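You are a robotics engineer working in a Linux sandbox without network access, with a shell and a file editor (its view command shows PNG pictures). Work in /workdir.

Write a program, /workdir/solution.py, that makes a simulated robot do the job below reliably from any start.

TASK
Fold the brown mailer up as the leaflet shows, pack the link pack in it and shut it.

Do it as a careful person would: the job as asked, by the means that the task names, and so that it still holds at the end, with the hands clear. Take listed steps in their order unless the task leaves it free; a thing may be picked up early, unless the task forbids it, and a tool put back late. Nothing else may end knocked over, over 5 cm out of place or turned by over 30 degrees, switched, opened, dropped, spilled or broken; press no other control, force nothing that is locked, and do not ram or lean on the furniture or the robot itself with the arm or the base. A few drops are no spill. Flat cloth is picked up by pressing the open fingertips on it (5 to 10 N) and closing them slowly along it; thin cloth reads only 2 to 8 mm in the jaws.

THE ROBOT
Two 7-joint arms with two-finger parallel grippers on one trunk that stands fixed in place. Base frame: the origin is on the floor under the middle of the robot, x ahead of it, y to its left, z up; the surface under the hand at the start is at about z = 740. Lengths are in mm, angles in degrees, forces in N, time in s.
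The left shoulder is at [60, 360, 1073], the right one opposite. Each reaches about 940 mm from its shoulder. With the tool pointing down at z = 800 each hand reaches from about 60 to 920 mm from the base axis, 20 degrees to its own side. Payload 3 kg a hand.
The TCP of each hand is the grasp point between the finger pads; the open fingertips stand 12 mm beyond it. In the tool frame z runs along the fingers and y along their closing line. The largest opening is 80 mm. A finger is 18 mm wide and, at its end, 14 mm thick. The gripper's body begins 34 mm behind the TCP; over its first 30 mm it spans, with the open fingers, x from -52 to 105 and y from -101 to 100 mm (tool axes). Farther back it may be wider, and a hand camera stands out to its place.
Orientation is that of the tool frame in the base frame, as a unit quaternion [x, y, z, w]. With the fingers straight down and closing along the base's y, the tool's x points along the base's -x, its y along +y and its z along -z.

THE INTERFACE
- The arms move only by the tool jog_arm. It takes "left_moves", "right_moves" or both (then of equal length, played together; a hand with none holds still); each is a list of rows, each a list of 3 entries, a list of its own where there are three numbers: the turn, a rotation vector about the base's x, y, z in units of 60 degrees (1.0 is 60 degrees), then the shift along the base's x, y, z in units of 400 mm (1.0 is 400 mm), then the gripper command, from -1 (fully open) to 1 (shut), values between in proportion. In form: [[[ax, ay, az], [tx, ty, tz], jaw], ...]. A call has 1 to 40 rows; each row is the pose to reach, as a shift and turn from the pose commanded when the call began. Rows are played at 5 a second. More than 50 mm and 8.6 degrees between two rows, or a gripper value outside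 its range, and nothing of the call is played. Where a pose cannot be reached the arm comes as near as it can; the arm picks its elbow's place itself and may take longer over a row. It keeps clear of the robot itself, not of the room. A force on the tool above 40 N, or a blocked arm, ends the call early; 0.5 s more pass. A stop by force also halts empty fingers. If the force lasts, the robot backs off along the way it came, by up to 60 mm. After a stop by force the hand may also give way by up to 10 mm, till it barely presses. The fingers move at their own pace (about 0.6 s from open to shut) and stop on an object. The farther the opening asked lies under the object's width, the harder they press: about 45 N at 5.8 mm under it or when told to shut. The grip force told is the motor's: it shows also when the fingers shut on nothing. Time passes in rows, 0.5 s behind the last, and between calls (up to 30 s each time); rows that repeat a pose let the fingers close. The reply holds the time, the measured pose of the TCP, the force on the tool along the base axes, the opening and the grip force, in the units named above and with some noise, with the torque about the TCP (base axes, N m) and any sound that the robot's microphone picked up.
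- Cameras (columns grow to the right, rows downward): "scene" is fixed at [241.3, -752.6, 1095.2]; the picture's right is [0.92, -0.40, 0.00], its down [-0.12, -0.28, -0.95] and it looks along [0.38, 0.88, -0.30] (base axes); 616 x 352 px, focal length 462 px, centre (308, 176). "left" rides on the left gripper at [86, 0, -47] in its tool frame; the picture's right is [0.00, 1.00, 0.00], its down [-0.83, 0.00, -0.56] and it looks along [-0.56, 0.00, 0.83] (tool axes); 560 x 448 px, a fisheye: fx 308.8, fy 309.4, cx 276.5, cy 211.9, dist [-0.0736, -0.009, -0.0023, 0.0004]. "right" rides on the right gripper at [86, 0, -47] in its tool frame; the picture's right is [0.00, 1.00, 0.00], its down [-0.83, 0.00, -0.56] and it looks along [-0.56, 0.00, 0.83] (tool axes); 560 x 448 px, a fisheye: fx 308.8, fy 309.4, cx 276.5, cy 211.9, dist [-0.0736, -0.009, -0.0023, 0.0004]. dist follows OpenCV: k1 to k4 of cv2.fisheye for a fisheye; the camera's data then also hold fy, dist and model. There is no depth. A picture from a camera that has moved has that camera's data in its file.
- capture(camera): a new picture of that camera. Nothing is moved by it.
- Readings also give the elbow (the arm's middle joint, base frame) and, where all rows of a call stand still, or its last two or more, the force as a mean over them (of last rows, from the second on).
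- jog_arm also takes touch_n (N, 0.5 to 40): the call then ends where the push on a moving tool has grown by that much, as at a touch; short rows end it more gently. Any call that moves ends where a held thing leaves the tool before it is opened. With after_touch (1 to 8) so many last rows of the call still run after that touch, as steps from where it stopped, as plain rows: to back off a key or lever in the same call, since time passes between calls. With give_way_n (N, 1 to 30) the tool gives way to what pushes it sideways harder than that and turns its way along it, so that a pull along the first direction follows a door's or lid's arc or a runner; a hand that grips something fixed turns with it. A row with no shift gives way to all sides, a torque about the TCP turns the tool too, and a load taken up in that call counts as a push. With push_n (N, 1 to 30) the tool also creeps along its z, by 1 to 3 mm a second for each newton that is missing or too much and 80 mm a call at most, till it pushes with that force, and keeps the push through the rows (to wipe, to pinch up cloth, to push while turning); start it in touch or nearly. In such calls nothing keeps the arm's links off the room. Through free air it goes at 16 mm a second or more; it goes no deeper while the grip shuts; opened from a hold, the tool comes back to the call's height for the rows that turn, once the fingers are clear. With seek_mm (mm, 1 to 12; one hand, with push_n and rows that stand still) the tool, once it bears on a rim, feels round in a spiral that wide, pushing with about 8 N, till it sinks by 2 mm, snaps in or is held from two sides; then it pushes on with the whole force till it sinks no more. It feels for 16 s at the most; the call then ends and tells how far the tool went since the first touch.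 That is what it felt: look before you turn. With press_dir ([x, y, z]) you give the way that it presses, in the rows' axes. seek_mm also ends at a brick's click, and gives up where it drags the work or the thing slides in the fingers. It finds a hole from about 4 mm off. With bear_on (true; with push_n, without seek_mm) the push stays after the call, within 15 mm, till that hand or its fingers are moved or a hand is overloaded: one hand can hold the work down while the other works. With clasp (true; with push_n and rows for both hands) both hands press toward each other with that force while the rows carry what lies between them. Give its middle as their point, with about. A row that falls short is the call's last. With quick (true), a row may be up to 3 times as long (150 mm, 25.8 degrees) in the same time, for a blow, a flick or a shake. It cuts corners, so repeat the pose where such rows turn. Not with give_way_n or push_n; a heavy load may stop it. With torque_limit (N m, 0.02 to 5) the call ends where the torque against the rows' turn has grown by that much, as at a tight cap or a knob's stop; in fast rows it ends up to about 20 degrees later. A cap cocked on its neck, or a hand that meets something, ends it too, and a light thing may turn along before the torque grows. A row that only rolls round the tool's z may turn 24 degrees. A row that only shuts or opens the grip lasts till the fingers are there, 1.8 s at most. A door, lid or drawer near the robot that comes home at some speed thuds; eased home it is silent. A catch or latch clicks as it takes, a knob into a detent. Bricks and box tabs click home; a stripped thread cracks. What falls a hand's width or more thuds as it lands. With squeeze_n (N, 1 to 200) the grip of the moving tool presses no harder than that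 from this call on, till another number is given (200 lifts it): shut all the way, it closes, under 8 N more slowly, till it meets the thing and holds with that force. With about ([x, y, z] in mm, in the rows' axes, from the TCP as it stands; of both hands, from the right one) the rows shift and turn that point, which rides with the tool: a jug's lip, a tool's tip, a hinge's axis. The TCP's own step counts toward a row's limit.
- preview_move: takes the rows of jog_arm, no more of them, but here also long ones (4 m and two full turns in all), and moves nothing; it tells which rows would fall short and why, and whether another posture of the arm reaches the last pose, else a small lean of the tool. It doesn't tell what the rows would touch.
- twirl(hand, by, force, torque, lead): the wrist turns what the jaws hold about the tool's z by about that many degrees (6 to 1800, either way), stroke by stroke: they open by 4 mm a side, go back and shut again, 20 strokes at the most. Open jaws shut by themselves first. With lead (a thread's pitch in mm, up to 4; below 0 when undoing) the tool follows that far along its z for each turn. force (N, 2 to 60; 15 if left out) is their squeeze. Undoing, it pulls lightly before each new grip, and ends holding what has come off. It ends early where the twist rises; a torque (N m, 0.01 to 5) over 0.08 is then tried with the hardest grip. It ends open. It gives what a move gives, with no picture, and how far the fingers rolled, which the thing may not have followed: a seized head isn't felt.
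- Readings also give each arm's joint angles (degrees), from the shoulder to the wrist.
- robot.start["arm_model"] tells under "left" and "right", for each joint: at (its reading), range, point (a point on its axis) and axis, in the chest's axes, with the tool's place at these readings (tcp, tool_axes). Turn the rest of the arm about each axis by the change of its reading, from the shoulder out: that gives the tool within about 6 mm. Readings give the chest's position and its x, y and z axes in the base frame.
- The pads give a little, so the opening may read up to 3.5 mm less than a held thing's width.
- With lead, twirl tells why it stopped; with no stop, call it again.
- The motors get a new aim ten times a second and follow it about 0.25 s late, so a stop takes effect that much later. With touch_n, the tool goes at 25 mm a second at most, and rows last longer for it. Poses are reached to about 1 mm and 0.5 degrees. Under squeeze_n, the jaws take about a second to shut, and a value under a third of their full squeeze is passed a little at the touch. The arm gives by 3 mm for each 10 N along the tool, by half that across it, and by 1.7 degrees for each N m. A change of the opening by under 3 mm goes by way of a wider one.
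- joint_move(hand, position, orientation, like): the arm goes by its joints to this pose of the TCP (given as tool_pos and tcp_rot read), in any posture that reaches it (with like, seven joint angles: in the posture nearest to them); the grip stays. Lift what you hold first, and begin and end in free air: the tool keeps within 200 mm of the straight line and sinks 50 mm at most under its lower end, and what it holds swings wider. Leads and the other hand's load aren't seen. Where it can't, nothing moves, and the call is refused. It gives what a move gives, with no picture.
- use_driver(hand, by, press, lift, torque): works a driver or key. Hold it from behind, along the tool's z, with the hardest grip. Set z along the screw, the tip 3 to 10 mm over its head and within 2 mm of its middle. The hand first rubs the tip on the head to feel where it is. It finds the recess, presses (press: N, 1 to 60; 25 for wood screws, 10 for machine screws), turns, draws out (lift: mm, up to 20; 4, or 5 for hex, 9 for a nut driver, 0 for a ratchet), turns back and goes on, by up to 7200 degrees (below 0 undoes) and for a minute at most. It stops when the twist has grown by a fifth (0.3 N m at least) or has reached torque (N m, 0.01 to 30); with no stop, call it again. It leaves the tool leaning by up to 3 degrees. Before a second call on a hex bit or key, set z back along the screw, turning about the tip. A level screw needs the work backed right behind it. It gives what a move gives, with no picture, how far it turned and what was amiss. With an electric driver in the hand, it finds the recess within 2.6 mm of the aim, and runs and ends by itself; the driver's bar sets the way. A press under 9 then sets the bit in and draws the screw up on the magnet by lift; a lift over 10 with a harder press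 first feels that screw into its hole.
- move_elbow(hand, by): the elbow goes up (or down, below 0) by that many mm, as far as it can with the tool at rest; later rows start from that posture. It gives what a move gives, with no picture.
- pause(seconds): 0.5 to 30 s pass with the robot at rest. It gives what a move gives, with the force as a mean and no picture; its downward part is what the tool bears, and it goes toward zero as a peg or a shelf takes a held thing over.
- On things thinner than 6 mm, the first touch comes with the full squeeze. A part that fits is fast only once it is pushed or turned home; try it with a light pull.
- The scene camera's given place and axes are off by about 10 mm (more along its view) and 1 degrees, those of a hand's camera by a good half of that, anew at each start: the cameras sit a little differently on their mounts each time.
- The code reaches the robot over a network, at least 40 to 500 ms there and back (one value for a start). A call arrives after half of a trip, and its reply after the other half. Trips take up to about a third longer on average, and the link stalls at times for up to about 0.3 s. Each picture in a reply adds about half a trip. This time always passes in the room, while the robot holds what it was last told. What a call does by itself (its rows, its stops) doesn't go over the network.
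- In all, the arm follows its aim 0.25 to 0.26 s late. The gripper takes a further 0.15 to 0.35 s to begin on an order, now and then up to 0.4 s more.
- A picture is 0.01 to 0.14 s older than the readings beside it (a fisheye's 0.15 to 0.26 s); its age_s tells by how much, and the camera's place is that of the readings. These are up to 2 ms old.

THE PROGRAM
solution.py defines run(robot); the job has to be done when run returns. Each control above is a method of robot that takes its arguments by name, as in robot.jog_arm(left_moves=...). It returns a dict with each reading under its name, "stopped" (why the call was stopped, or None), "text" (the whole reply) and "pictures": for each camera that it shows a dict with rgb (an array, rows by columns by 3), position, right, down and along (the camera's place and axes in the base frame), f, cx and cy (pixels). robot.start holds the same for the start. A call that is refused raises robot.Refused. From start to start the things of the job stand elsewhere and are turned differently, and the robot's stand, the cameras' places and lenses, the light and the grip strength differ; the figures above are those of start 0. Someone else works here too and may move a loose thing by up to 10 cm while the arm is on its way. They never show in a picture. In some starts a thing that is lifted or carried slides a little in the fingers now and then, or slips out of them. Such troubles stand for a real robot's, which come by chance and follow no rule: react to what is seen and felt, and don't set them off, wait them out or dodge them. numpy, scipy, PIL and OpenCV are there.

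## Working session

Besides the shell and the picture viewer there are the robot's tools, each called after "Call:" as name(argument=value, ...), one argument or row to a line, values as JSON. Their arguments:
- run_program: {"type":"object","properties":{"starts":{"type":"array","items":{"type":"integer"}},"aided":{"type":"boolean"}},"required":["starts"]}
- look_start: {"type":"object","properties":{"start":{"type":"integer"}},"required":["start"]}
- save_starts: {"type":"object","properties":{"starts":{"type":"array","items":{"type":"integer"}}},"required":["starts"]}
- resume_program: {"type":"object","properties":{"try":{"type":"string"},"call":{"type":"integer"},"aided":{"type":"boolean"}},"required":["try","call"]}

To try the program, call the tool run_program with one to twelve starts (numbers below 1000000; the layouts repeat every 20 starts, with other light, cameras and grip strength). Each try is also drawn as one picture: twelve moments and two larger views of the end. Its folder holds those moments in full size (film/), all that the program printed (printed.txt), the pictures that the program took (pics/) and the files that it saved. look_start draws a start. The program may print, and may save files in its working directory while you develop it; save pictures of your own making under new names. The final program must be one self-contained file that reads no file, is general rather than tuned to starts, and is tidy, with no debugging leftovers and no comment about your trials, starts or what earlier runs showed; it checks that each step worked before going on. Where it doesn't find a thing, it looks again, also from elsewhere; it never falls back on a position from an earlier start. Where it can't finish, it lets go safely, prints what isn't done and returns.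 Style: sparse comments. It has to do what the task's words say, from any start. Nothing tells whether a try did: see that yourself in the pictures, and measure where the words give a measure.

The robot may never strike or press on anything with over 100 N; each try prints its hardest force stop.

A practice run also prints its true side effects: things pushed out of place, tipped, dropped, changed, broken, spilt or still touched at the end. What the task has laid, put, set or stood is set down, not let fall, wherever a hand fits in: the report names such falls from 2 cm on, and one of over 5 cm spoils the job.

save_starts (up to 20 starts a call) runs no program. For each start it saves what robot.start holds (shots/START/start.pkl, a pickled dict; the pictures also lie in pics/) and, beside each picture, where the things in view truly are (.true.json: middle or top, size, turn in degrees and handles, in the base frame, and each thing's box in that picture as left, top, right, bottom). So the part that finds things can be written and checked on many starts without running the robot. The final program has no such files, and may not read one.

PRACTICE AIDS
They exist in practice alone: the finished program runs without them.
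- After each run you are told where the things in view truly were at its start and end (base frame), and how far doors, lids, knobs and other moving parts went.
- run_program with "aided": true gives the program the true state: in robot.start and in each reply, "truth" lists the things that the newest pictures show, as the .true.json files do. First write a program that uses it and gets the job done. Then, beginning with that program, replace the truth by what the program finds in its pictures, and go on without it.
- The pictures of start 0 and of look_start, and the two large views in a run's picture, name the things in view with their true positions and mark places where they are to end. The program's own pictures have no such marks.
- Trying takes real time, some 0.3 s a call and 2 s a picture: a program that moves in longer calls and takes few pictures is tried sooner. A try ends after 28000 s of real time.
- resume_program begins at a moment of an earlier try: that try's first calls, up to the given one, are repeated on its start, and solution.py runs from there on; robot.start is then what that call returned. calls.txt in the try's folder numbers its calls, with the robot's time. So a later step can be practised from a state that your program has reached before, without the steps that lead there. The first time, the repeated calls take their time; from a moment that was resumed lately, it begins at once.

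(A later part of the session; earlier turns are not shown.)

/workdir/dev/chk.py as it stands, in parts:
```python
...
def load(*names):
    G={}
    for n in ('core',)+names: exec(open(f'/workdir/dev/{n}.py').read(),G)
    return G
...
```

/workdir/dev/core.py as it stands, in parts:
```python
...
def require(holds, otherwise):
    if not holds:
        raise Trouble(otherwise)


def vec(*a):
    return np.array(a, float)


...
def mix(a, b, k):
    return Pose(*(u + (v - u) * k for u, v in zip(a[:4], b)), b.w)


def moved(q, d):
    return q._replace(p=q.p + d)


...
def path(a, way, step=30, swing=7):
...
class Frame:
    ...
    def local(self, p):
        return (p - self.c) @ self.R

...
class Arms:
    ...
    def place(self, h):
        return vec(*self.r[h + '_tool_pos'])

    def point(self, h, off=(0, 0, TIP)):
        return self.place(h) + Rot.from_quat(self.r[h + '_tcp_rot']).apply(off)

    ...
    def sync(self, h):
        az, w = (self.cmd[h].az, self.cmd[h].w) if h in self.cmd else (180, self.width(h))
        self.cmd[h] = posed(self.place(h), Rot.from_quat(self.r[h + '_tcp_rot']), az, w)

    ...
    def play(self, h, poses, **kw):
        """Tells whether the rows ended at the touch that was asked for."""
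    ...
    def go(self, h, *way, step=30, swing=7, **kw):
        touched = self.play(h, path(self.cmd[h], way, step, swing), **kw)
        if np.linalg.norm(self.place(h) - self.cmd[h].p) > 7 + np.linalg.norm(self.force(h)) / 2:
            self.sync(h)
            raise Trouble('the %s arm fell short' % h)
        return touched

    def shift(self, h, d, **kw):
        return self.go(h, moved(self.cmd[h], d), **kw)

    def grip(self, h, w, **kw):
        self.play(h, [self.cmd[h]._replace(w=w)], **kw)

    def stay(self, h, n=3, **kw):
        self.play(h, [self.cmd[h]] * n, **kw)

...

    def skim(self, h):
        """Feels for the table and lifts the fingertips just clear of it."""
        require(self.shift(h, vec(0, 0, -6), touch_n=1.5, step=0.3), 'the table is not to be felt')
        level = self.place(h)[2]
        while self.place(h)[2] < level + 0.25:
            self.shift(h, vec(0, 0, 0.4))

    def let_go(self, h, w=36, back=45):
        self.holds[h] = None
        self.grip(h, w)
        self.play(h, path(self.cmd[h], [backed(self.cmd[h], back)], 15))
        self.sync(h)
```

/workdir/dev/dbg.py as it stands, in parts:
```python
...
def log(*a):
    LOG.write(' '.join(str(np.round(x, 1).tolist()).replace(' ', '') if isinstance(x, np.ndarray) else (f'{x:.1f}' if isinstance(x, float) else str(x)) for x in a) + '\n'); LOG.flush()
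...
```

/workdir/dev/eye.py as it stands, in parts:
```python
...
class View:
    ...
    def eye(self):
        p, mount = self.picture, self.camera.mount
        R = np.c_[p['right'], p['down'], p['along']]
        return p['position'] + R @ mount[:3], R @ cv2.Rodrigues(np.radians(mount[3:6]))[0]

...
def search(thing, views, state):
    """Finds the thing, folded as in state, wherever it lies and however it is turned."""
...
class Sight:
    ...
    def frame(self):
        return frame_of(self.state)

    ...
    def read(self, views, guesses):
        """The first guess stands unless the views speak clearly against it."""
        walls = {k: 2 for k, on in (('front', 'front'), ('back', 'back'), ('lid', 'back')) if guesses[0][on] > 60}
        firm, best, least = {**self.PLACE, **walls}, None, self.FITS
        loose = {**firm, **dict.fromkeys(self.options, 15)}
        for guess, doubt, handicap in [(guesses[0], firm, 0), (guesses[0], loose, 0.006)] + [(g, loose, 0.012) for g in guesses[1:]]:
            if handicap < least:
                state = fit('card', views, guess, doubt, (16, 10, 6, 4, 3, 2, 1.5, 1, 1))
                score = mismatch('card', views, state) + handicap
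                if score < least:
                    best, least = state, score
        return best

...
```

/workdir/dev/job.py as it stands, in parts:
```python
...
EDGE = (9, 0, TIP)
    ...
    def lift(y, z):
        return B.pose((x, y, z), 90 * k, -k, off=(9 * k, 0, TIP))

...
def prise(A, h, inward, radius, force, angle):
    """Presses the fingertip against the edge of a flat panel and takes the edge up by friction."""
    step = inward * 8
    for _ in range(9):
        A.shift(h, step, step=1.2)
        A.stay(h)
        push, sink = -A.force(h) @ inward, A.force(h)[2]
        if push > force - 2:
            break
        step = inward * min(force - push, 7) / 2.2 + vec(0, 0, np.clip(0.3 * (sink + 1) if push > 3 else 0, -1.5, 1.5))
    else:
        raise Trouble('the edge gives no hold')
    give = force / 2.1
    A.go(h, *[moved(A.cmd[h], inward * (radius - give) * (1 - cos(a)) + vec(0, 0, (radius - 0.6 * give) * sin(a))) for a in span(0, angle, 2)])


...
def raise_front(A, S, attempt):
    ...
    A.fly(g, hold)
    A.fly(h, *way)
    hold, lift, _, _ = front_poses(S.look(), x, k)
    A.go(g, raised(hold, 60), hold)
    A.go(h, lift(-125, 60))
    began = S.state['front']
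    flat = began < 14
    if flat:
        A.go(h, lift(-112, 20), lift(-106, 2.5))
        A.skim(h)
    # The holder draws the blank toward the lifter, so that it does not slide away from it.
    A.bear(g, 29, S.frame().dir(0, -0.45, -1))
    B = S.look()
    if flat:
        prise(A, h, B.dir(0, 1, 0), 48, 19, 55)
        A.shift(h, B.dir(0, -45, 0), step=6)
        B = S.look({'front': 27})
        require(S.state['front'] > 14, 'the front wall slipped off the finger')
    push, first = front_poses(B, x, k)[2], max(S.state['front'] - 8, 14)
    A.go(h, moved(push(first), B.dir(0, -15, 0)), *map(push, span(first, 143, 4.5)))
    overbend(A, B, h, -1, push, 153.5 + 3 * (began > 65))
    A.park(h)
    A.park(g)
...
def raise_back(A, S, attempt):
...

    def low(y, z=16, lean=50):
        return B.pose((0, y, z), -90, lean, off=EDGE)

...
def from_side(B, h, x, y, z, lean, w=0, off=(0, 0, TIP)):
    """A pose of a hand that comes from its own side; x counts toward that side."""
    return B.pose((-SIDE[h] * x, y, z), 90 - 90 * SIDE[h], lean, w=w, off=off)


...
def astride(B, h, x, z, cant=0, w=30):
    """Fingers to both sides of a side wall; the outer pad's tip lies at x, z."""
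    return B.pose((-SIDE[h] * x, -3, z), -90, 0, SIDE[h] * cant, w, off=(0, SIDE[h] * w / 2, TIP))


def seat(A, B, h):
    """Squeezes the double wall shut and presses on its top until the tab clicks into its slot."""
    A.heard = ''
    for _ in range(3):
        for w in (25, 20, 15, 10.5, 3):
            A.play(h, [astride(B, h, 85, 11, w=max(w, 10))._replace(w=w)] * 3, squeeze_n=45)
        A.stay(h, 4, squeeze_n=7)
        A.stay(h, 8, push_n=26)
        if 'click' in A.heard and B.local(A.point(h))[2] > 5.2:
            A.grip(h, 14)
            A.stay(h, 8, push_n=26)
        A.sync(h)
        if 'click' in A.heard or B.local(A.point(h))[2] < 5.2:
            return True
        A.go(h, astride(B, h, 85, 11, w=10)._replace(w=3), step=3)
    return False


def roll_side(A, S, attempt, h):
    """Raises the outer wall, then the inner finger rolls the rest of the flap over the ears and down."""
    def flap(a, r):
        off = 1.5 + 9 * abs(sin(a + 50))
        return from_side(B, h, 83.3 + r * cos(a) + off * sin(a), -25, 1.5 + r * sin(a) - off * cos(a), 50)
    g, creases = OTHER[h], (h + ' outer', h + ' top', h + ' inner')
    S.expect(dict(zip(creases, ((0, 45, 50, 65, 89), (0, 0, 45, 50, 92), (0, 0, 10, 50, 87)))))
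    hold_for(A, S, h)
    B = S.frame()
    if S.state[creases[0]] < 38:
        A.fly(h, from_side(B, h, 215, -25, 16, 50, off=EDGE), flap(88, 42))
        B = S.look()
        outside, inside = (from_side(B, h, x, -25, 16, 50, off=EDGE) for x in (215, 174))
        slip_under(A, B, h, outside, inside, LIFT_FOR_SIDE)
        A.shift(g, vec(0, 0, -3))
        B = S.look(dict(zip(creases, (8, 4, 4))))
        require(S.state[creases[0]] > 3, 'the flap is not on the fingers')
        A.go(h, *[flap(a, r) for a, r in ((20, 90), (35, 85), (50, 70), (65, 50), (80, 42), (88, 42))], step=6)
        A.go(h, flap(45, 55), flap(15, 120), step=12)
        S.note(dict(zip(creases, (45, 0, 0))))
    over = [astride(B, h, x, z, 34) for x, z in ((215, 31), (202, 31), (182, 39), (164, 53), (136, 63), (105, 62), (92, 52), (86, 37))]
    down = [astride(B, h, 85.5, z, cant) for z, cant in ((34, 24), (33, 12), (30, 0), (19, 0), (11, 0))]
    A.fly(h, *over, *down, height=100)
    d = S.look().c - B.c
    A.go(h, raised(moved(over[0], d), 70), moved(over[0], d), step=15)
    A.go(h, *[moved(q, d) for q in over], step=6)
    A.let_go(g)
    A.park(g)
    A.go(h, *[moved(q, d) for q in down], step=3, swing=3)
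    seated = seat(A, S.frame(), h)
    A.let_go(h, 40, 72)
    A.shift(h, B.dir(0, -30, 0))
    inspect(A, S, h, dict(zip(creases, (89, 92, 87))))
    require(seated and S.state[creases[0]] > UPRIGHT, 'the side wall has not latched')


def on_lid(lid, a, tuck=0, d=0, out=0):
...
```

```bash
cd /workdir && python3 - <<'E'
import pickle,glob,re
for run in sorted(glob.glob('runs/05[34]_*')):
    H=pickle.load(open(run+'/hist.pkl','rb')); out=[]
    L={int(l.split()[0]):l for l in open(run+'/log.txt') if l.startswith('  ')}
    for i,r in enumerate(H):
        if r['kw'].get('push_n')==26:
            h='left' if 'left_moves' in r['kw'] else 'right'
            z=lambda k: re.search(r',([-\d.]+)\] F',L[k]).group(1)
            out.append(f"{h[0]} g{H[i-2][h+'_grasp_force']:.0f}>{H[i-1][h+'_grasp_force']:.0f}>{r[h+'_grasp_force']:.0f} w{H[i-1][h+'_grip_width']} z{z(i-1)}>{z(i)} {'c' if 'click' in L[i] else ''}{'C' if any('click' in L.get(k,'') for k in range(i-6,i)) else ''}")
    print(run[5:],' | '.join(out))
E
```

```text
053_start1 l g23>7>7 w9.2 z11.5>4.2 c | r g25>7>7 w9.3 z11.4>4.1 c
053_start11 l g28>8>8 w9.3 z11.3>4.2 c | r g18>18>8 w9.4 z10.9>4.1 c
053_start14 l g24>23>7 w9.1 z11.2>4.4 c | r g24>24>8 w9.1 z11.1>4.0 c
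053_start17 l g13>14>6 w9.6 z10.6>4.2 c | r g13>13>14 w9.2 z10.6>4.4 c
053_start2 l g17>8>8 w9.3 z11.8>4.3 c | r g15>8>7 w9.5 z11.5>4.2 c
053_start4 l g21>7>8 w9.2 z11.5>4.2 c | r g16>8>8 w9.3 z11.3>4.1 c
053_start7 l g26>27>26 w9.2 z11.4>11.0 c | l g26>0>0 w14.4 z10.9>4.3 C | r g23>23>23 w9.2 z11.5>10.1 c | r g23>0>0 w14.2 z10.0>3.8 C
053_start8 l g30>8>9 w9.3 z11.2>4.4 c | r g21>21>22 w9.3 z11.6>8.2 c | r g22>0>0 w14.3 z8.3>4.2 C
054_start12 l g42>10>8 w9.5 z11.1>4.1 c | r g28>27>28 w8.7 z11.6>11.1  | r g26>26>26 w9.2 z4.4>4.4 C
054_start15 l g23>6>7 w9.3 z11.4>4.3 c | r g27>7>7 w9.2 z11.7>4.3 c
054_start18 l g20>21>20 w9.3 z11.1>6.1 c | l g20>0>0 w14.4 z6.1>4.2 C | r g28>8>8 w9.3 z11.7>4.3 c
054_start19 l g31>7>8 w9.2 z11.2>4.1 c | r g31>7>7 w9.3 z10.8>4.1 c
054_start22 l g28>8>9 w9.2 z11.8>4.3 c | r g32>9>8 w9.5 z11.0>3.9 c
054_start3 l g19>19>9 w9.3 z11.4>4.3 c | r g17>17>8 w9.1 z12.0>4.1 c
054_start5 l g32>10>8 w9.4 z11.5>4.0 c | r g24>23>25 w9.1 z11.6>10.6 c | r g25>0>0 w14.0 z10.5>4.1 C
054_start6 l g19>8>9 w9.3 z11.6>4.3 c | r g19>18>9 w9.2 z11.8>4.1 c
054_start9 l g35>9>8 w9.1 z11.7>4.2 c | r g27>26>27 w9.1 z11.7>11.3 
```

```bash
cd /workdir && python3 - <<'E'
import pickle,glob,re
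for run in sorted(glob.glob('runs/054_*')):
    H=pickle.load(open(run+'/hist.pkl','rb')); out=[]
    for l in open(run+'/log.txt'):
        if l.startswith('  ') and 'seat:308' in l:
            i=int(l.split()[0]); r=H[i]; h='left' if 'left_moves' in r['kw'] else 'right'
            a=re.search(h[0]+r't(\d+) '+h[0]+r'i(\d+)',l)
            out.append(f"{r[h+'_grip_width']:.1f}/{r[h+'_grasp_force']:.0f}"+(f"({a.group(1)},{a.group(2)})" if r[h+'_grip_width']<12 else '')+('c' if 'click' in l else ''))
    print(run[9:],' '.join(out))
E
./lr 054_start12 235 256 | grep seat
```

```text
start12 24.9/1 19.3/6 15.4/1 9.3/1(75,105) 9.2/42(76,105) 25.0/1 22.1/0 13.3/4 9.5/6(71,109) 8.7/28(68,112) 24.6/0c 19.9/1 15.4/1 9.1/42(93,88) 9.2/26(92,88)
start15 24.9/4 21.4/8 13.0/5 11.5/4(71,106) 9.1/23(71,109) 24.8/0 21.6/5 13.0/4 10.2/3(70,108) 9.0/27(70,110)
start18 25.0/1 21.3/7 15.6/1 10.6/0(78,101) 9.3/20(79,102) 24.9/2 20.4/2 15.5/2 10.5/0(77,102) 9.4/28(78,102)
start19 25.5/1 20.1/1 18.0/1 11.2/4(71,106) 9.0/31(71,109) 18.7/10 19.2/4 15.2/2 11.4/3(71,106) 9.0/31(70,110)
start22 24.3/3 21.8/9 12.8/5 10.7/3(71,107) 8.8/28(66,114) 24.9/2 22.2/7 13.0/5 10.5/1(78,101) 9.0/32(79,101)
start3 25.1/4 12.4/5 14.4/0 9.3/27(70,110) 9.3/19(69,111) 28.3/1 21.5/8 14.5/1 13.3/0 9.1/17(67,113)
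start5 25.8/2 17.4/4 13.2/4 10.5/2(70,108) 9.0/32(69,111) 28.1/0 20.6/1 14.4/0 25.4/0 9.1/24(71,109)
start6 25.6/2 21.4/6 16.3/3 11.1/3(71,107) 9.2/19(69,111) 25.1/0 21.8/6 17.5/10 9.3/12(70,110) 9.2/19(69,111)
start9 24.3/6 20.1/1 15.3/0 11.0/3(71,107) 9.0/35(68,112) 25.3/1 20.4/1 15.0/0 9.2/12(70,110) 9.1/27(69,111) 25.2/0
249 seat:308<350 R [72.7,-3.2,11.5] F [0,0,1] w 25 | F88 B87 rt93 ri66 [481,-81] -90
250 seat:308<350 R [74.7,-3.9,11.2] F [1,0,0] w 22.1 | F88 B87 rt84 ri79 [481,-81] -90
251 seat:308<350 R [76.7,-3.2,11.2] F [0,-1,1] w 13.3 | F88 B87 rt72 ri102 [482,-79] -90
! STOP 251 seat:308<350 row 3 (right hand): the held thing left the tool
252 seat:308<350 R [78.7,-3.3,11.2] F [0,0,0] w 9.5 | F88 B87 rt71 ri109 [482,-79] -90
! STOP 252 seat:308<350 row 3 (right hand): the held thing left the tool
253 seat:308<350 R [80.7,-2.7,11.6] F [0,1,1] w 8.7 | F88 B87 rt68 ri112 [482,-82] -90
254 seat:309<350 R [80.7,-2.7,11.6] F [-1,1,0] w 8.7 | F88 B87 rt68 ri112 [482,-82] -90
255 seat:310<350 R [80.6,-2.3,11.1] F [4,-7,26] w 8.7 | F88 B87 rt71 ri109 [483,-82] -90
256 seat:317<350 R [80.6,-2.3,10.9] F [5,-6,24] w 8.8 | F88 B87 rt73 ri108 [483,-81] -90
```

```bash
cd /workdir && ./lr 054_start6 170 232 | grep -v 'withdraw:545'; ./lr 054_start6 368 392 | grep -v 'withdraw:545'
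```

```text
170 inspect:268<294 L [-227.5,2.3,161.2] F [1,-1,0] w 32.4 | F84 B89 rbe95 [470,-190,743] -90
# look 172 inspect:269<294 m=0.011 d [-0.3,1.5,0.9]/90/88 0.6s
173 roll_side:331 L [-221.3,-25,122.5] F [1,1,1] w 32.4 | F84 B89 rbe95 [470,-190,743] -90
# look 175 roll_side:332 m=0.013 d [-0.2,1.2,0.9] lo0/0 lt0/-0 li0/-0 3.8s
176 slip_under:190<334 L [-220.7,-24.7,6.7] F [-1,0,2] w 0 | F84 B88 rbe95 [470,-190,743] -90
! STOP 176 slip_under:190<334 row 4 (left hand): the force on the tool passed its limit at 40 N 
! TROUBLE 176 slip_under:190<334 row 4 (left hand): the force on the tool passed its limit at 40 N 
177 withdraw:540 R [46.3,-54,30.5] F [0,-1,1] w 35.8 | F84 B88 rbe95 [470,-190] -90
178 withdraw:540 R [70.7,-57.5,75.9] F [0,0,0] w 35.8 | F84 B88 rbe95 [470,-190] -90
179 withdraw:540 L [-220.6,-24.6,6.8] F [0,0,0] w 35.7 | F84 B88 rbe95 [470,-190] -90
180 withdraw:540 L [-258.7,-24.2,39] F [0,0,0] w 35.7 | F84 B88 rbe95 [470,-190] -90
185  L [-399.6,-27.9,358.7] F [0,1,0] w 35.7 | F84 B88 rbe95 [470,-190] -90
186  R [20.6,-34.8,358.2] F [0,0,1] w 35.8 | F84 B88 rbe95 [470,-190] -90
# look 188  m=0.004 d [0.2,1.5,0.5] lo0/0 lt0/-0 li0/-0 0.4s
# pack 188  [578.6,202.7,95.2] [579,200,755] -85
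189 take_front:172<259 L [-498.6,-29.6,278.2] F [1,0,0] w 35.7 | F84 B88 rbe95 [470,-190] -90
190 take_front:175<259 R [71.8,-63.6,198.4] F [-1,0,0] w 35.8 | F84 B88 rbe95 [470,-190] -90
191 take_front:175<259 R [76.3,-83.4,119.6] F [1,0,0] w 35.8 | F84 B88 rbe95 [470,-190] -90
# look 193 take_front:176<259 m=0.006 d [0.4,0.8,0.5] lo0/0 lt0/-0 li0/-0 0.9s
194 take_front:177<259 R [46.9,-53.2,26.2] F [1,-1,0] w 35.8 | F84 B88 rbe95 [470,-190] -90
195 take_front:178<259 R [47,-53.3,26.2] F [1,0,1] w 3 | F85 B88 rbe95 [471,-189] -89
196 take_front:181<259 R [45.2,-56,26.4] F [0,0,1] w 3 | F85 B87 rbe95 [469,-188] -90
# look 198 take_front:183<259 m=0.005 d [-0.7,1.9,0.4] lo0/0 lt0/-0 li0/-0 0.4s
199 roll_side:331 L [-220.6,-24.9,121.9] F [0,1,0] w 35.7 | F85 B87 rbe95 [469,-188] -90
# look 201 roll_side:332 m=0.010 d [-0.8,1.1,0.5] lo0/0 lt0/-0 li0/-0 0.9s
202 slip_under:190<334 L [-222.2,-25.5,6.9] F [0,0,0] w 14.1 | F85 B87 rbe95 [469,-188] -90
! STOP 202 slip_under:190<334 row 4 (left hand): the force on the tool passed its limit at 40 N 
! TROUBLE 202 slip_under:190<334 row 4 (left hand): the force on the tool passed its limit at 40 N 
203 withdraw:540 R [47.6,-53.7,26.4] F [0,0,1] w 36.1 | F85 B87 rbe95 [469,-188] -90
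204 withdraw:540 R [70.6,-58.2,69.9] F [0,0,-1] w 36.1 | F85 B87 rbe95 [469,-188] -90
205 withdraw:540 L [-222.1,-25,6.9] F [0,0,0] w 35.9 | F85 B87 rbe95 [469,-188] -90
206 withdraw:540 L [-260.9,-25.3,38.3] F [1,0,1] w 35.9 | F85 B87 rbe95 [469,-188] -90
211  L [-346.1,50.3,358.6] F [1,0,0] w 35.9 | F85 B87 rbe95 [469,-188] -90
212  R [-26.8,47.3,358.5] F [-2,-1,0] w 36.1 | F85 B87 rbe95 [469,-188] -90
# look 214  m=0.003 d [-0.1,0.6,0.3] lo0/0 lt0/-0 li0/-0 0.3s
# pack 214  [578.8,202.2,94.7] [579,200,755] -85
215 take_front:172<259 L [-497.4,-28.9,278.2] F [1,1,0] w 35.9 | F85 B87 rbe95 [469,-188] -90
216 take_front:175<259 R [98,-23.4,230.1] F [0,0,0] w 36.1 | F85 B87 rbe95 [469,-188] -90
217 take_front:175<259 R [76.7,-82.4,118.7] F [0,0,0] w 36.1 | F85 B87 rbe95 [469,-188] -90
# look 219 take_front:176<259 m=0.006 d [-0,0.6,0.3] lo0/0 lt0/-0 li0/-0 0.8s
220 take_front:177<259 R [46.1,-53.1,26.8] F [0,-1,0] w 36.1 | F85 B87 rbe95 [469,-188] -90
221 take_front:178<259 R [46.3,-53.3,26.7] F [0,0,0] w 2.8 | F85 B87 rbe95 [469,-188] -90
222 take_front:181<259 R [46.6,-55.5,26.7] F [0,0,0] w 2.8 | F86 B86 rbe95 [467,-189] -90
# look 224 take_front:183<259 m=0.001 d [1.2,-0.1,0.2] lo0/0 lt0/-0 li0/-0 0.3s
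225 roll_side:331 L [-220.8,-25.2,122.1] F [0,0,0] w 35.9 | F86 B86 rbe95 [467,-189] -90
# look 227 roll_side:332 m=0.010 d [0.9,0.9,0.6] lo0/0 lt0/-0 li0/-0 0.9s
228 slip_under:190<334 L [-220,-25,9.4] F [1,0,0] w 0.3 | F85 B86 rbe95 [467,-189] -90
229 slip_under:191<334 R [47.5,-63.2,57.8] F [1,0,0] w 2.6 | F66 B86 rbe95 [467,-191,776] -90
230 slip_under:192<334 L [-180.9,-24.4,8.6] F [0,0,0] w 0.3 | F66 B86 rbe95 [467,-191,775] -90
231 slip_under:193<334 R [47.3,-54.4,27.6] F [0,1,1] w 3 | F85 B86 lo8 lt4 li3 rbe95 [468,-191] -90
232 roll_side:335 R [47.7,-54.5,26.6] F [0,-1,4] w 3 | F85 B86 lo8 lt4 li3 rbe95 [468,-191] -90
368 open_lid:450 L [-26,127.7,208.2] F [0,0,-1] w 39.7 | F86 B87 L-44 T55 lw87 rt94 ri85 rw93 [463,-79] -90
369 open_lid:450 L [-388.2,-24.1,278.2] F [1,0,0] w 39.7 | F86 B87 L-44 T55 lw87 rt95 ri84 rw93 [463,-79] -90
# look 371 open_lid:451 m=0.007 d [0,1.5,0.2] L-45/-44 T56/55 lw81/87 0.6s
# pack 372 pack_in:468 [578.7,201.6,95.5] [579,200,755] -85
373 pack_in:472 L [-278.8,116.8,149.9] F [0,0,0] w 39.7 | F86 B87 L-44 T55 lw87 rt95 ri84 rw93 [463,-79] -90
# pack 374 pack_in:474 [578.7,201.7,95.1] [579,200,755] -85
375 pack_in:479 L [-278.3,116.5,43.2] F [1,0,0] w 74.6 | F86 B87 L-44 T55 lw87 rt95 ri84 rw93 [463,-79] -90
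376 pack_in:480 L [-279.4,114.9,16.9] F [0,0,0] w 74.6 | F86 B87 L-44 T55 lw87 rt95 ri84 rw93 [463,-79] -90
377 pack_in:481 L [-279.7,115.1,16.5] F [0,0,0] w 0.1 | F86 B87 L-44 T55 lw87 rt95 ri84 rw93 [463,-79] -90
! TROUBLE 377 pack_in:482 the pack is not in the jaws
378 withdraw:540 R [78.4,4.7,58.7] F [0,4,21] w 67 | F86 B87 L-44 T55 lw87 rt95 ri84 rw93 [463,-79] -90
379 withdraw:540 R [128.1,2.5,64.6] F [0,0,0] w 67.7 | F86 B87 L-43 T55 lw87 rt95 ri84 rw94 [463,-79] -90
380 withdraw:540 L [-279.5,115.3,16.2] F [0,-1,-1] w 36 | F86 B87 L-43 T55 lw87 rt95 ri84 rw94 [463,-79] -90
381 withdraw:540 L [-279,116.1,66.1] F [0,1,0] w 36 | F86 B87 L-43 T55 lw86 rt95 ri84 rw94 [463,-79] -90
386  L [-287,-26.6,358.4] F [0,1,0] w 36 | F86 B87 L-43 T55 lw86 rt95 ri84 rw94 [463,-79] -90
387  R [132,-27.7,358.5] F [1,0,0] w 67.7 | F86 B87 L-43 T55 lw86 rt95 ri84 rw94 [463,-79] -90
# look 389  m=0.008 d [-0.3,1.8,-0] lw81/86 0.7s
# pack 389  [668.4,160.1,-87.5] [668,157,755] -88
# pack 390 pack_in:468 [668.5,159.5,-87.6] [668,157,755] -88
391 steady_box:428<469 R [148,0.5,126.7] F [0,1,0] w 67.7 | F86 B87 L-43 T55 lw86 rt95 ri84 rw94 [463,-79] -90
```

```bash
cd /workdir && ./lr 054_start3 70 81; sed -n 234p dev/job.py; ./lr 054_start3 92 118 | grep -v withdraw; echo; ./lr 054_start18 176 206 | grep -v 'withdraw:545'
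```

```text
70 hold_base:211<227 L [-0,-53.9,76.6] F [0,0,0] w 35.6 | F88 [479,-75,744] -180
71 hold_base:211<227 L [-117.4,40,377.2] F [0,0,0] w 35.6 | F88 [479,-74,744] -180
72 hold_base:211<227 L [-0.6,-34.5,77.4] F [0,-1,1] w 35.6 | F88 [479,-73,744] -180
73 hold_base:212<227 L [1.2,-15.9,12.6] F [0,1,0] w 59.9 | F88 [479,-72,743] -180
74 hold_base:213<227 L [0.8,-15.6,3.2] F [1,0,0] w 59.8 | F88 B3 L3 [479,-72] -180
75 hold_base:213<227 L [0.7,-15.5,2.8] F [4,-4,20] w 59.8 | F88 B3 L3 [479,-72] -180
# look 77 raise_back:228 m=0.007 d [-0.1,-0.3,0.3] B3/3 L3/3 1.4s
78 raise_back:231 R [0.6,220.2,68.7] F [1,0,-1] w 0.3 | F88 B20 L6 T3 [479,-72] -180
79 raise_back:234 R [-0.7,223.4,34.1] F [0,-1,-1] w 0.3 | F88 B14 L2 T2 [479,-71] -180
! STOP 79 raise_back:234 row 6 (left hand): the force on the tool passed its limit at 40 N 
! TROUBLE 79 raise_back:234 row 6 (left hand): the force on the tool passed its limit at 40 N 
80 withdraw:540 R [-0.6,223.8,34] F [0,0,-2] w 36.4 | F88 B13 L2 T2 [479,-71] -180
81 withdraw:540 R [-1.2,265.8,61.3] F [0,-1,-1] w 36.4 | F88 B9 [479,-71] -180
        A.go('right', under(14, 178, 58), under(14, 150, 58), *[under(a, 150 + a / 20, 58) for a in span(20, 80, 10)], step=10)
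92 take_front:172<220 R [43.6,299.1,278.5] F [0,0,0] w 36.4 | F87 B9 [479,-71] -180
93 take_front:175<220 L [-0,-79.8,117.8] F [0,0,0] w 67.7 | F87 B9 [479,-71] -180
# look 95 take_front:176<220 m=0.008 d [1.1,0.7,0.2] B10/9 L-0/0 0.7s
96 take_front:177<220 L [-0.6,-51.8,22.4] F [-1,0,1] w 35.9 | F87 B9 [479,-71] -180
97 take_front:178<220 L [-0.6,-51.9,21.3] F [0,1,0] w 2.6 | F88 B9 [479,-71] -180
98 take_front:181<220 L [-1.1,-47.8,21.5] F [0,-1,0] w 2.6 | F88 B9 [480,-75] -180
# look 100 take_front:183<220 m=0.008 d [0.6,0.7,0.1] B10/9 L-0/0 0.8s
101 raise_back:222 R [0.3,291.1,121.2] F [0,0,1] w 36.4 | F88 B9 [480,-75] -180
102 slip_under:190<224 R [-0.7,280.1,10.4] F [1,1,0] w 0.3 | F88 B9 [480,-75] -180
103 slip_under:191<224 L [0.7,-62.7,66.7] F [0,0,-1] w 2.6 | F57 B9 [478,-73,788] 180
104 slip_under:192<224 R [-0.5,240.2,10.9] F [0,0,1] w 0.3 | F57 B9 [478,-73,788] 180
105 slip_under:193<224 L [-0.6,-51.1,22.1] F [-1,-1,1] w 2.6 | F88 B9 [479,-75] 180
106 raise_back:225 L [-0.6,-51.1,22.1] F [-1,0,0] w 35.8 | F88 B9 [479,-75] 180
107 raise_back:225 L [1.1,-52.2,66.5] F [0,0,-1] w 35.8 | F88 B9 [479,-75] 180
108 hold_base:211<227 L [0.9,-52.6,77.9] F [1,0,0] w 35.8 | F88 B9 [479,-75] 180
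109 hold_base:211<227 L [-116.8,40.8,377] F [0,0,0] w 35.8 | F88 B9 [479,-75] 180
110 hold_base:211<227 L [-0.1,-35.3,77.3] F [0,1,0] w 35.8 | F88 B9 [479,-75] 180
111 hold_base:212<227 L [-0,-15.3,12.1] F [-1,0,1] w 59.7 | F88 B9 [479,-75] 180
112 hold_base:213<227 L [-0.7,-14.7,2.9] F [1,0,0] w 59.6 | F88 B9 [479,-75] 180
113 hold_base:213<227 L [-0.8,-14.6,2.7] F [5,-6,20] w 59.4 | F88 B9 [480,-75] 180
# look 115 raise_back:228 m=0.008 d [-0.2,-0.3,-0.1] B9/9 L1/0 1.8s
116 raise_back:231 R [0,218.7,70.4] F [0,0,-1] w 0.3 | F88 B21 L6 T2 [480,-76] 180
117 raise_back:234 R [-0.3,87,154.6] F [0,1,1] w 0.3 | F88 B73 L10 T2 [480,-76] 180
118 raise_back:235 R [0.2,185.1,83.3] F [-1,1,0] w 0.3 | F88 B34 T2 [480,-76] 180

# look 176 roll_side:332 m=0.030 d [0.4,-2,0.4] lo0/0 lt0/-0 li0/-0 3.8s
177 slip_under:190<334 L [-220,-24.9,10.3] F [0,1,0] w 0.2 | F88 B88 lfe94 rbe94 rfe93 [481,-75] -90
178 slip_under:191<334 R [44.9,-63.6,58.8] F [0,0,0] w 0 | F74 B87 lfe94 rbe94 [485,-80] -87
179 slip_under:192<334 L [-219.9,-25.5,10.6] F [0,-1,0] w 0.2 | F74 B87 lfe94 rbe94 [485,-80] -87
! STOP 179 slip_under:192<334 row 1 (right hand): the held thing left the tool
! TROUBLE 179 slip_under:192<334 row 1 (right hand): the held thing left the tool
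180 withdraw:540 R [45,-63.4,58.8] F [-1,0,0] w 36.1 | F74 B87 lfe94 rbe94 [485,-80] -87
181 withdraw:540 R [68.3,-80.3,100.8] F [0,0,0] w 36.1 | F74 B87 lfe94 rbe94 [485,-80] -87
182 withdraw:540 L [-219.9,-25.5,10.4] F [0,1,0] w 35.8 | F74 B87 lfe94 rbe94 [485,-80] -87
183 withdraw:540 L [-257.7,-25.7,42.2] F [0,0,1] w 35.8 | F74 B87 lfe94 rbe94 [485,-80] -87
188  L [-287.4,-43.9,358.2] F [0,-1,1] w 35.8 | F74 B87 lfe94 rbe94 [485,-80] -87
189  R [132.3,-46.4,358.8] F [0,0,1] w 36.1 | F74 B87 lfe94 rbe94 [485,-80] -87
# look 191  m=0.069 d [-0.4,0,-0.2] F88/74 lo0/1 lt0/0 li0/0 3.6s
# pack 191  [501.6,354.1,-77.8] [502,355,755] -78
192 take_front:172<259 L [-392.2,-28.5,278.4] F [0,0,-1] w 35.8 | F74 B87 lfe94 rbe94 [485,-80] -87
193 take_front:175<259 R [94.8,-78.2,194.2] F [1,0,0] w 36.1 | F74 B87 lfe94 rbe94 [485,-80] -87
194 take_front:175<259 R [76.2,-79.3,119.3] F [0,0,1] w 36.1 | F74 B87 lfe94 rbe94 [485,-80] -87
# look 196 take_front:176<259 m=0.117 d [-4.6,-0,1.5] F88/74 lo0/1 lt0/0 li0/0 3.5s
197 take_front:177<259 R [47.5,-51.3,28.5] F [-1,-1,1] w 36.1 | F74 B87 lfe94 rbe94 [485,-80] -87
198 take_front:178<259 R [47.8,-51.2,28.5] F [0,1,1] w 2.7 | F88 B85 lfe94 rbe94 [481,-79] -85
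199 take_front:181<259 R [38.6,-55.4,28.5] F [1,1,4] w 2.7 | F88 B85 lfe94 rbe94 [481,-74] -90
# look 201 take_front:183<259 m=0.006 d [1,1.2,0.5] lo0/1 lt0/0 li0/0 0.8s
202 roll_side:331 L [-220.8,-25.2,121.8] F [0,0,-1] w 35.8 | F88 B85 lfe94 rbe94 [480,-74] -90
# look 204 roll_side:332 m=0.030 d [0.4,-2.3,0.5] lo0/1 lt0/0 li0/0 3.4s
205 slip_under:190<334 L [-220.6,-24.2,9.4] F [1,0,-1] w 0 | F88 B85 lfe94 rbe94 [480,-74] -90
206 slip_under:191<334 R [46.2,-62.4,58] F [1,0,0] w 2.7 | F68 B85 lfe94 rbe94 [480,-75,773] -90
```

```bash
cd /workdir && cat > pz <<'E'
#!/bin/bash
for d in runs/$1_*; do echo "# ${d##*_}"; grep -E 'raise_front:(108|110|114)|prise:(66|74)' $d/log.txt | python3 -c "
import sys,re
for l in sys.stdin:
    if not l.startswith('  '): continue
    m=re.search(r'(\w+):(\d+)\S* (\w) \[.*?,(.*?),(.*?)\] F (\S+) w .*?\| (F\d+)?',l); n=m.group(2)
    if n=='108' : print('z',m.group(5),end=' ')
    elif n=='110': print('H',m.group(6),end=' ') if int(m.group(6)[1:-1].split(',')[2])>10 else 0
    elif n=='114': print('=>',m.group(7))
    else: print(f'{m.group(4)},{m.group(5)}{m.group(6)}{m.group(7) or \"\"}',end=' ')
"; done
E
chmod +x pz; ./pz 054
```

```text
# start12
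z 0.1 z 0.1 z 0.1 z 1.4 H [3,12,25] -108.4,1.4[0,-3,0] -108.1,2.3[0,-9,0] -108.1,3.6[2,-14,-1]F2 -108.0,3.8[3,-17,0]F2 -107.8,4.5[0,-17,0]F3 -86.7,41.2[0,-10,7]F55 => F24
# start15
z 0.1 z 0.1 z 1.0 H [4,13,27] -109.4,1.2[0,-3,0] -109.4,1.7[0,-9,1] -109.4,1.8[1,-14,-1] -109.3,1.9[1,-17,0] -109.2,1.9[2,-20,-1] -87.1,41.7[3,-11,10]F56 => F25
# start18
z 0.1 z 0.1 z 1.2 H [6,11,27] -107.7,2.3[0,-2,-1] -107.7,2.1[0,-9,0] -107.5,2.1[0,-14,0] -107.1,1.9[0,-18,1] -85.8,41.3[-1,-10,8]F55 => F24
# start19
z 0.1 z 0.2 z 1.3 H [6,11,27] -109.8,2.2[-1,-5,0] -109.5,3.7[1,-12,0]F2 -108.2,5.6[-1,-18,0]F4 -83.8,37.9[1,-1,0]F6 => F6
z 0.2 z 0.2 z 1.1 H [7,11,27] -109.3,2.8[1,-4,0]F7 -108.7,4.1[2,-11,1]F9 -108.4,6.2[0,-17,2]F11 -108.1,6.2[1,-17,2]F11 -107.6,7.4[0,-18,2]F13 -84.7,39.6[-2,-4,0]F62 => F29
# start22
z 0.4 z 0.9 H [0,1,32] -109.0,1.7[-1,-5,0] -108.9,2.3[-1,-12,0]F2 -108.3,2.3[0,-17,0]F2 -108.1,2.6[1,-17,-1]F2 -107.6,2.7[2,-20,0]F2 -85.5,34.2[0,0,0]F2 => F2
z -0.1 z -0.1 z 1.3 H [0,3,30] -108.6,1.3[0,-2,0]F2 -108.5,1.8[3,-8,1]F3 -108.1,3.6[0,-13,0]F5 -107.6,3.6[3,-19,0]F5 -89.9,37.9[2,-11,7]F49 => F22
# start3
z 0.1 z 0.1 z 0.1 z 0.6 H [10,13,26] -109.1,0.7[0,-4,0] -109.0,0.7[2,-11,3] -108.7,0.8[1,-18,0] -88.1,40.3[3,-12,8]F54 => F24
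# start5
z 0.1 z 0.1 z 1.2 H [8,8,28] -109.3,1.3[-1,-5,0] -109.2,1.2[4,-14,4] -108.9,1.5[0,-16,-1] -108.4,1.7[-1,-18,0] -87.3,40.9[1,-11,8]F55 => F24
# start6
z 0.2 z 0.2 z 0.2 z 1.4 H [7,5,29] -109.1,0.6[0,0,0] -107.7,0.8[-3,-6,2] -107.5,0.9[-1,-11,-1] -107.3,0.9[-3,-19,2] -84.9,41.0[-3,-14,13]F57 => F25
# start9
z 0.2 z 0.2 z 0.2 z 1.2 H [3,12,27] -108.0,1.7[0,-2,0] -108.0,1.8[0,-9,1] -107.8,1.8[1,-15,1] -107.7,1.8[1,-18,3] -86.2,41.0[1,-12,10]F55 => F24
```

```bash
cd /workdir && python3 - <<'E'
def sub(f,a,b):
    s=open(f).read(); assert s.count(a)==1,(f,a,s.count(a)); open(f,'w').write(s.replace(a,b))
sub('dev/core.py','''
    def skim(self, h):
        """Feels for the table and lifts the fingertips just clear of it."""
        require(self.shift(h, vec(0, 0, -6), touch_n=1.5, step=0.3), 'the table is not to be felt')
        level = self.place(h)[2]
        while self.place(h)[2] < level + 0.25:
            self.shift(h, vec(0, 0, 0.4))
''','')
sub('dev/core.py','''        touched = self.play(h, path(self.cmd[h], way, step, swing), **kw)
''','''        *rows, before, last = self.cmd[h], *path(self.cmd[h], way, step, swing)
        braking = (0.6, 0.9) if np.linalg.norm(last.p - before.p) > 12 else ()
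        touched = self.play(h, [*rows, before, *[mix(before, last, k) for k in braking], last][1:], **kw)
''')
sub('dev/job.py','''        A.go(h, lift(-112, 20), lift(-106, 2.5))
        A.skim(h)
''','''        A.go(h, lift(-112, 20), lift(-105, 3))
        require(A.shift(h, vec(0, 0, -6), touch_n=1.5, step=0.3), 'the table is not to be felt')
        A.shift(h, vec(0, 0, 0.7))
''')
sub('dev/job.py','''        step = inward * min(force - push, 7) / 2.2 + vec(0, 0, np.clip(0.3 * (sink + 1) if push > 3 else 0, -1.5, 1.5))
''','''        step = inward * min(force - push, 7) / 2.2 + vec(0, 0, np.clip(0.3 * (sink - 1), -0.5, 1) if push > 3 else 0)
''')
sub('dev/job.py','(radius - 0.6 * give)','(radius - 0.85 * give)')
sub('dev/job.py','48, 19, 55)','48, 23, 56)')
sub('dev/job.py','def low(y, z=16, lean=50)','def low(y, z=17, lean=50)')
sub('dev/job.py','from_side(B, h, x, -25, 16, 50, off=EDGE)','from_side(B, h, x, -25, 17, 50, off=EDGE)')
s=open('dev/job.py').read(); a=s.index("    A.heard = ''\n"); b=s.index("def roll_side")
s=s[:a]+'''    def pressed_home():
        A.stay(h, 8, push_n=26)
        home = B.local(A.point(h))[2] < 5.2
        A.shift(h, vec(0, 0, 0 if home else 8), step=3)
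        A.sync(h)
        return home
    A.heard = ''
    for squeeze in (9, 12, 16):
        for w in (25, 20, 15):
            A.play(h, [astride(B, h, 85, 11, w=w)] * 3, squeeze_n=20)
        A.play(h, [astride(B, h, 85, 11, w=10)._replace(w=0)] * 7, squeeze_n=squeeze)
        if pressed_home():
            return True
        if 'click' in A.heard:
            A.grip(h, 14)
            pressed_home()
            return True
    return False


'''+s[b:]
open('dev/job.py','w').write(s)
sub('dev/job.py','''    A.go(h, *[moved(q, d) for q in down], step=3, swing=3)
    seated = seat(A, S.frame(), h)
    A.let_go(h, 40, 72)
''','''    try:
        A.go(h, *[moved(q, d) for q in down], step=3, swing=3)
        seated = seat(A, S.frame(), h)
    except Trouble:
        seated = False
    # An unlatched wall springs open and would stick between narrow jaws.
    A.let_go(h, 40 if seated else 76, 72)
''')
sub('dev/eye.py','''        loose = {**firm, **dict.fromkeys(self.options, 15)}
''','''        loose = {**self.PLACE, **dict.fromkeys(walls, 6), **dict.fromkeys(self.options, 15)}
''')
E
cat ev | head -40
```

```text
#!/usr/bin/env python3
# ev RUN.. : re-read all logged looks with the current eye.py
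import sys,os; os.environ['OMP_NUM_THREADS']=os.environ['OPENBLAS_NUM_THREADS']='1'
exec(open('/workdir/lk').read().split("if __name__")[0])
def one(L):
    S=Sight.__new__(Sight); S.state,S.options,S.FITS=L['state'],L['options'],9; V=views_of(L); t=L['truth']
    nom=lambda k,a:(0 if abs(a)<9 else (-20 if 'back' in k else -28) if a<0 else 91 if a>75 else a)
    fix={k:nom(k,t.get(k,0)) for k in PANELS if ' ' in k and k not in S.options}; Gs=[{**g,**fix} for g in L['guesses']]
    t0=time.process_time(); st=S.read(V,Gs); t0=time.process_time()-t0
    d=vec(st['x']-t['x'],st['y']-t['y'],wrap(st['yaw']-t['yaw'])); sh=lambda k:''.join(w[0] for w in k.split()) if ' ' in k else k[0].upper()
    return mismatch('card',V,st),np.hypot(*d[:2]),f"{L['n']} {L['at']} d{d.round(1)} "+' '.join(f'{sh(k)}{st[k]:.0f}/{t.get(k,0):.0f}' for k in PANELS if abs(st[k]-t.get(k,0))>(4 if k in S.options else 12)),t0
if __name__=='__main__':
    from multiprocessing import Pool
    Ls=[{**L,'at':r+' '+L['at']} for r in sys.argv[1:] for L in looks(r) if not L['at'].startswith('pack') and L['truth']]
    with Pool(2) as p: R=p.map(one,Ls)
    for m,d,s,_ in R:
        if m>float(os.environ.get('M',.035)) or d>float(os.environ.get('D',1.8)) or (os.environ.get('A') and '/' in s): print(f'{m:.3f}',s)
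    print(len(R),'mean m',np.mean([r[0] for r in R]).round(3),'mean d',np.mean([r[1] for r in R]).round(2),'t',np.mean([r[3] for r in R]).round(2))
```

```bash
cd /workdir && python3 - <<'E'
def sub(f,a,b):
    s=open(f).read(); assert s.count(a)==1,(f,a,s.count(a)); open(f,'w').write(s.replace(a,b))
sub('dev/job.py','''        A.shift(h, vec(0, 0, 0 if home else 8), step=3)
''','''        if not home:
            A.play(h, [moved(A.cmd[h], vec(0, 0, z)) for z in (3, 6, 8)])
''')
E
M=0.05 D=3 A=1 timeout 550 ./ev 054_start18 054_start6 054_start22 053_start14 | cut -c1-140
```

```text
0.016 109 054_start18 take_front:176<hold_for:259 d[-1.  -1.   0.4] rbe-20/-25
0.006 114 054_start18 take_front:183<hold_for:259 d[-0.1  0.4 -0.1] rbe-20/-25
0.008 117 054_start18 fold_ears:281 d[ 0.3  0.2 -0.3] rfe-33/-28
0.010 145 054_start18 take_front:176<hold_for:259 d[0.3 0.8 0.1] lbe-20/-24
0.010 150 054_start18 take_front:183<hold_for:259 d[0.2 1.8 0.4] lbe-20/-24
0.026 153 054_start18 fold_ears:281 d[-0.1 -0.2  0.6] lbe-32/-24 lfe-34/-28
0.004 191 054_start18  d[-0.5 -0.1 -0.1] lo5/1 lt-6/0
0.072 196 054_start18 take_front:176<hold_for:259 d[-0.9  1.7  0.3] lo31/1 lt-4/0
0.002 266 054_start18 roll_side:344 d[-0.2  1.   0. ] ri-5/1
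0.034 370 054_start18 shut_lid:517 d[ 0.3  2.1 -0.1] L-40/-46 T29/54
0.014 108 054_start6 take_front:176<hold_for:259 d[-0.3  1.3  0.6] rbe-20/-24
0.005 113 054_start6 take_front:183<hold_for:259 d[-1.   1.2  0.2] rbe-20/-24
0.018 116 054_start6 fold_ears:281 d[ 0.6  0.4 -0.1] rbe-20/-24
0.032 152 054_start6 fold_ears:281 d[-1.   2.6  1. ] lbe-29/-24 lfe-35/-26
0.006 240 054_start6 roll_side:344 d[0.  2.2 0.4] lt6/-0
0.010 331 054_start6 fold_wing:418 d[-0.8  0.9  1.2] lw81/87
0.018 186 054_start22 inspect:269<fold_ears:294 d[ 0.6  0.4 -0.1] rbe92/96
0.019 222 054_start22 inspect:269<fold_ears:294 d[ 0.7 -0.8  0.2] lbe92/97
0.013 238 054_start22 roll_side:344 d[ 1.1  1.  -0.1] lt-6/-0 li7/1
0.003 287 054_start22 roll_side:344 d[1.5 0.9 0.4] ri6/1
0.011 29 053_start14 raise_front:111 d[-2.4  2.2 -0. ] 
0.012 275 053_start14 fold_wing:418 d[-0.1  1.5  1. ] lw79/88
0.010 288 053_start14  d[1.1 1.6 0.3] lw79/88
0.012 334 053_start14 fold_wing:418 d[ 0.4 -0.  -0.5] rw82/90
0.014 347 053_start14  d[ 1.1  1.5 -0.5] rw82/90
0.018 352 053_start14 take_tuck:386<fold_wing:406 d[ 0.5  0.5 -0.6] rw82/90
0.008 359 053_start14 fold_wing:409 d[ 0.1 -0.6 -0. ] rw82/90
0.012 368 053_start14 fold_wing:418 d[-0.2 -0.3 -0.2] rw91/96
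174 mean m 0.011 mean d 1.35 t 1.23
```

```bash
cd /workdir && cat > dev/x_seat.py <<'E'

_seat = seat; CNT = [0]
def seat(A, B, h):
    CNT[0] += 1
    if CNT[0] > 1: return _seat(A, B, h)
    for w in (25, 20, 15, 10): A.play(h, [astride(B, h, 85, 11, w=w)] * 3, squeeze_n=20)
    return False
E
UPTO=6 EXTRA=dev/x_seat.py ./mkd 054_start9 6
```

```text
054_start9 call 211
```

Call:
resume_program(
  try="054_start9",
  call=211,
  aided=true,
)

```text
start 9: the program ran to its end; ended at 602 s after 65 calls; force stops 5, the hardest at 50 N; side effects: none; picture: runs/055_start9/film.png
truly, at the start (base frame, mm): brown mailer middle [422.0, -45.0, 741.0], turned 169.0 degrees; link pack middle [577.0, 206.0, 755.0], turned -28.0 degrees; brown mailer inside top [422.0, -49.0, 743.0], turned 169.0 degrees; leaflet middle [786.0, -165.0, 873.0], turned -99.0 degrees; brown mailer left front ear middle [537.0, 8.0, 741.0], turned to -0.0 degrees (shut 90.0, open 0.0); brown mailer front wall middle [437.0, 29.0, 741.0], turned to 0.0 degrees (shut 90.0, open 0.0); brown mailer left lid wing middle [480.0, -210.0, 741.0], turned to 0.0 degrees (shut 90.0, open 0.0); brown mailer left back ear middle [508.0, -138.0, 741.0], turned to 0.0 degrees (shut 90.0, open 0.0); brown mailer left inner wall middle [581.0, -77.0, 741.0], turned to -0.0 degrees (shut 90.0, open 0.0); brown mailer left wall top middle [555.0, -71.0, 741.0], turned to -0.0 degrees (shut 90.0, open 0.0); brown mailer right front ear middle [337.0, 48.0, 741.0], turned to -0.0 degrees (shut 90.0, open 0.0); brown mailer left outer wall middle [528.0, -66.0, 741.0], turned to -0.0 degrees (shut 90.0, open 0.0); brown mailer lid middle [393.0, -192.0, 741.0], turned to -0.0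 degrees (shut 90.0, open 0.0); brown mailer tuck flap middle [379.0, -260.0, 741.0], turned to -0.0 degrees (shut 90.0, open 0.0); brown mailer back wall middle [408.0, -119.0, 741.0], turned to -0.0 degrees (shut 90.0, open 0.0); brown mailer right outer wall middle [317.0, -24.0, 741.0], turned to -0.0 degrees (shut 90.0, open 0.0)
truly, at the end (base frame, mm): brown mailer middle [459.0, -190.0, 741.0], turned -90.0 degrees; link pack middle [577.0, 206.0, 755.0], turned -28.0 degrees; brown mailer inside top [463.0, -190.0, 743.0], turned -90.0 degrees; brown mailer right lid wing middle [512.0, -279.0, 841.0], turned to -0.1 degrees (shut 90.0, open 0.0); brown mailer tuck flap middle [514.0, -190.0, 910.0], turned to 0.9 degrees (shut 90.0, open 0.0); brown mailer lid middle [512.0, -190.0, 839.0], turned to -0.7 degrees (shut 90.0, open 0.0); brown mailer right front ear middle [428.0, -271.0, 765.0], turned to 88.8 degrees (shut 90.0, open 0.0); brown mailer right back ear middle [488.0, -268.0, 764.0], turned to 94.9 degrees (shut 90.0, open 0.0); brown mailer right inner wall middle [459.0, -352.0, 743.0], turned to 0.3 degrees (shut 90.0, open 0.0); brown mailer right wall top middle [459.0, -325.0, 742.0], turned to 0.2 degrees (shut 90.0, open 0.0); brown mailer right outer wall middle [459.0, -298.0, 742.0], turned to 0.7 degrees (shut 90.0, open 0.0); brown mailer front wall middle [406.0, -190.0, 765.0], turned to 87.8 degrees (shut 90.0, open 0.0); brown mailer back wall middle [511.0, -190.0, 766.0], turned to 89.2 degrees (shut 90.0, open 0.0); brown mailer left lid wing middle [512.0, -101.0, 841.0], turned to -0.2 degrees (shut 90.0, open 0.0); brown mailer left inner wall middle [459.0, -102.0, 791.0], turned to 65.0 degrees (shut 90.0, open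 0.0); brown mailer left front ear middle [428.0, -109.0, 765.0], turned to 87.7 degrees (shut 90.0, open 0.0)
truly, parts that move: brown mailer left front ear turns from 90 (shut) to 0 (open) degrees: -0 at the start, -53.3 to 158.7 on the way, 87.7 at the end; brown mailer front wall turns from 90 (shut) to 0 (open) degrees: 0 at the start, 0 to 153.3 on the way, 87.8 at the end; brown mailer left lid wing turns from 90 (shut) to 0 (open) degrees: 0 at the start, -0.2 to 0.1 on the way, -0.2 at the end; brown mailer left back ear turns from 90 (shut) to 0 (open) degrees: 0 at the start, -46.7 to 172 on the way, 94.1 at the end; brown mailer left inner wall turns from 90 (shut) to 0 (open) degrees: -0 at the start, -0 to 112.6 on the way, 65 at the end; brown mailer left wall top turns from 90 (shut) to 0 (open) degrees: -0 at the start, -0.5 to 98.5 on the way, 50.3 at the end; brown mailer right front ear turns from 90 (shut) to 0 (open) degrees: -0 at the start, -53.3 to 162.6 on the way, 88.8 at the end; brown mailer left outer wall turns from 90 (shut) to 0 (open) degrees: -0 at the start, -0 to 90.4 on the way, 52 at the end
Not done: roll the right side in, fold the left wing, fold the right wing, crease the tuck flap and open the lid, put the pack in, shut the lid. Reason: stopped in row 9 (left hand): the force on the tool passed its limit at 43 N (the readings are from after the stop); the commanded pose is now the measured one.
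```

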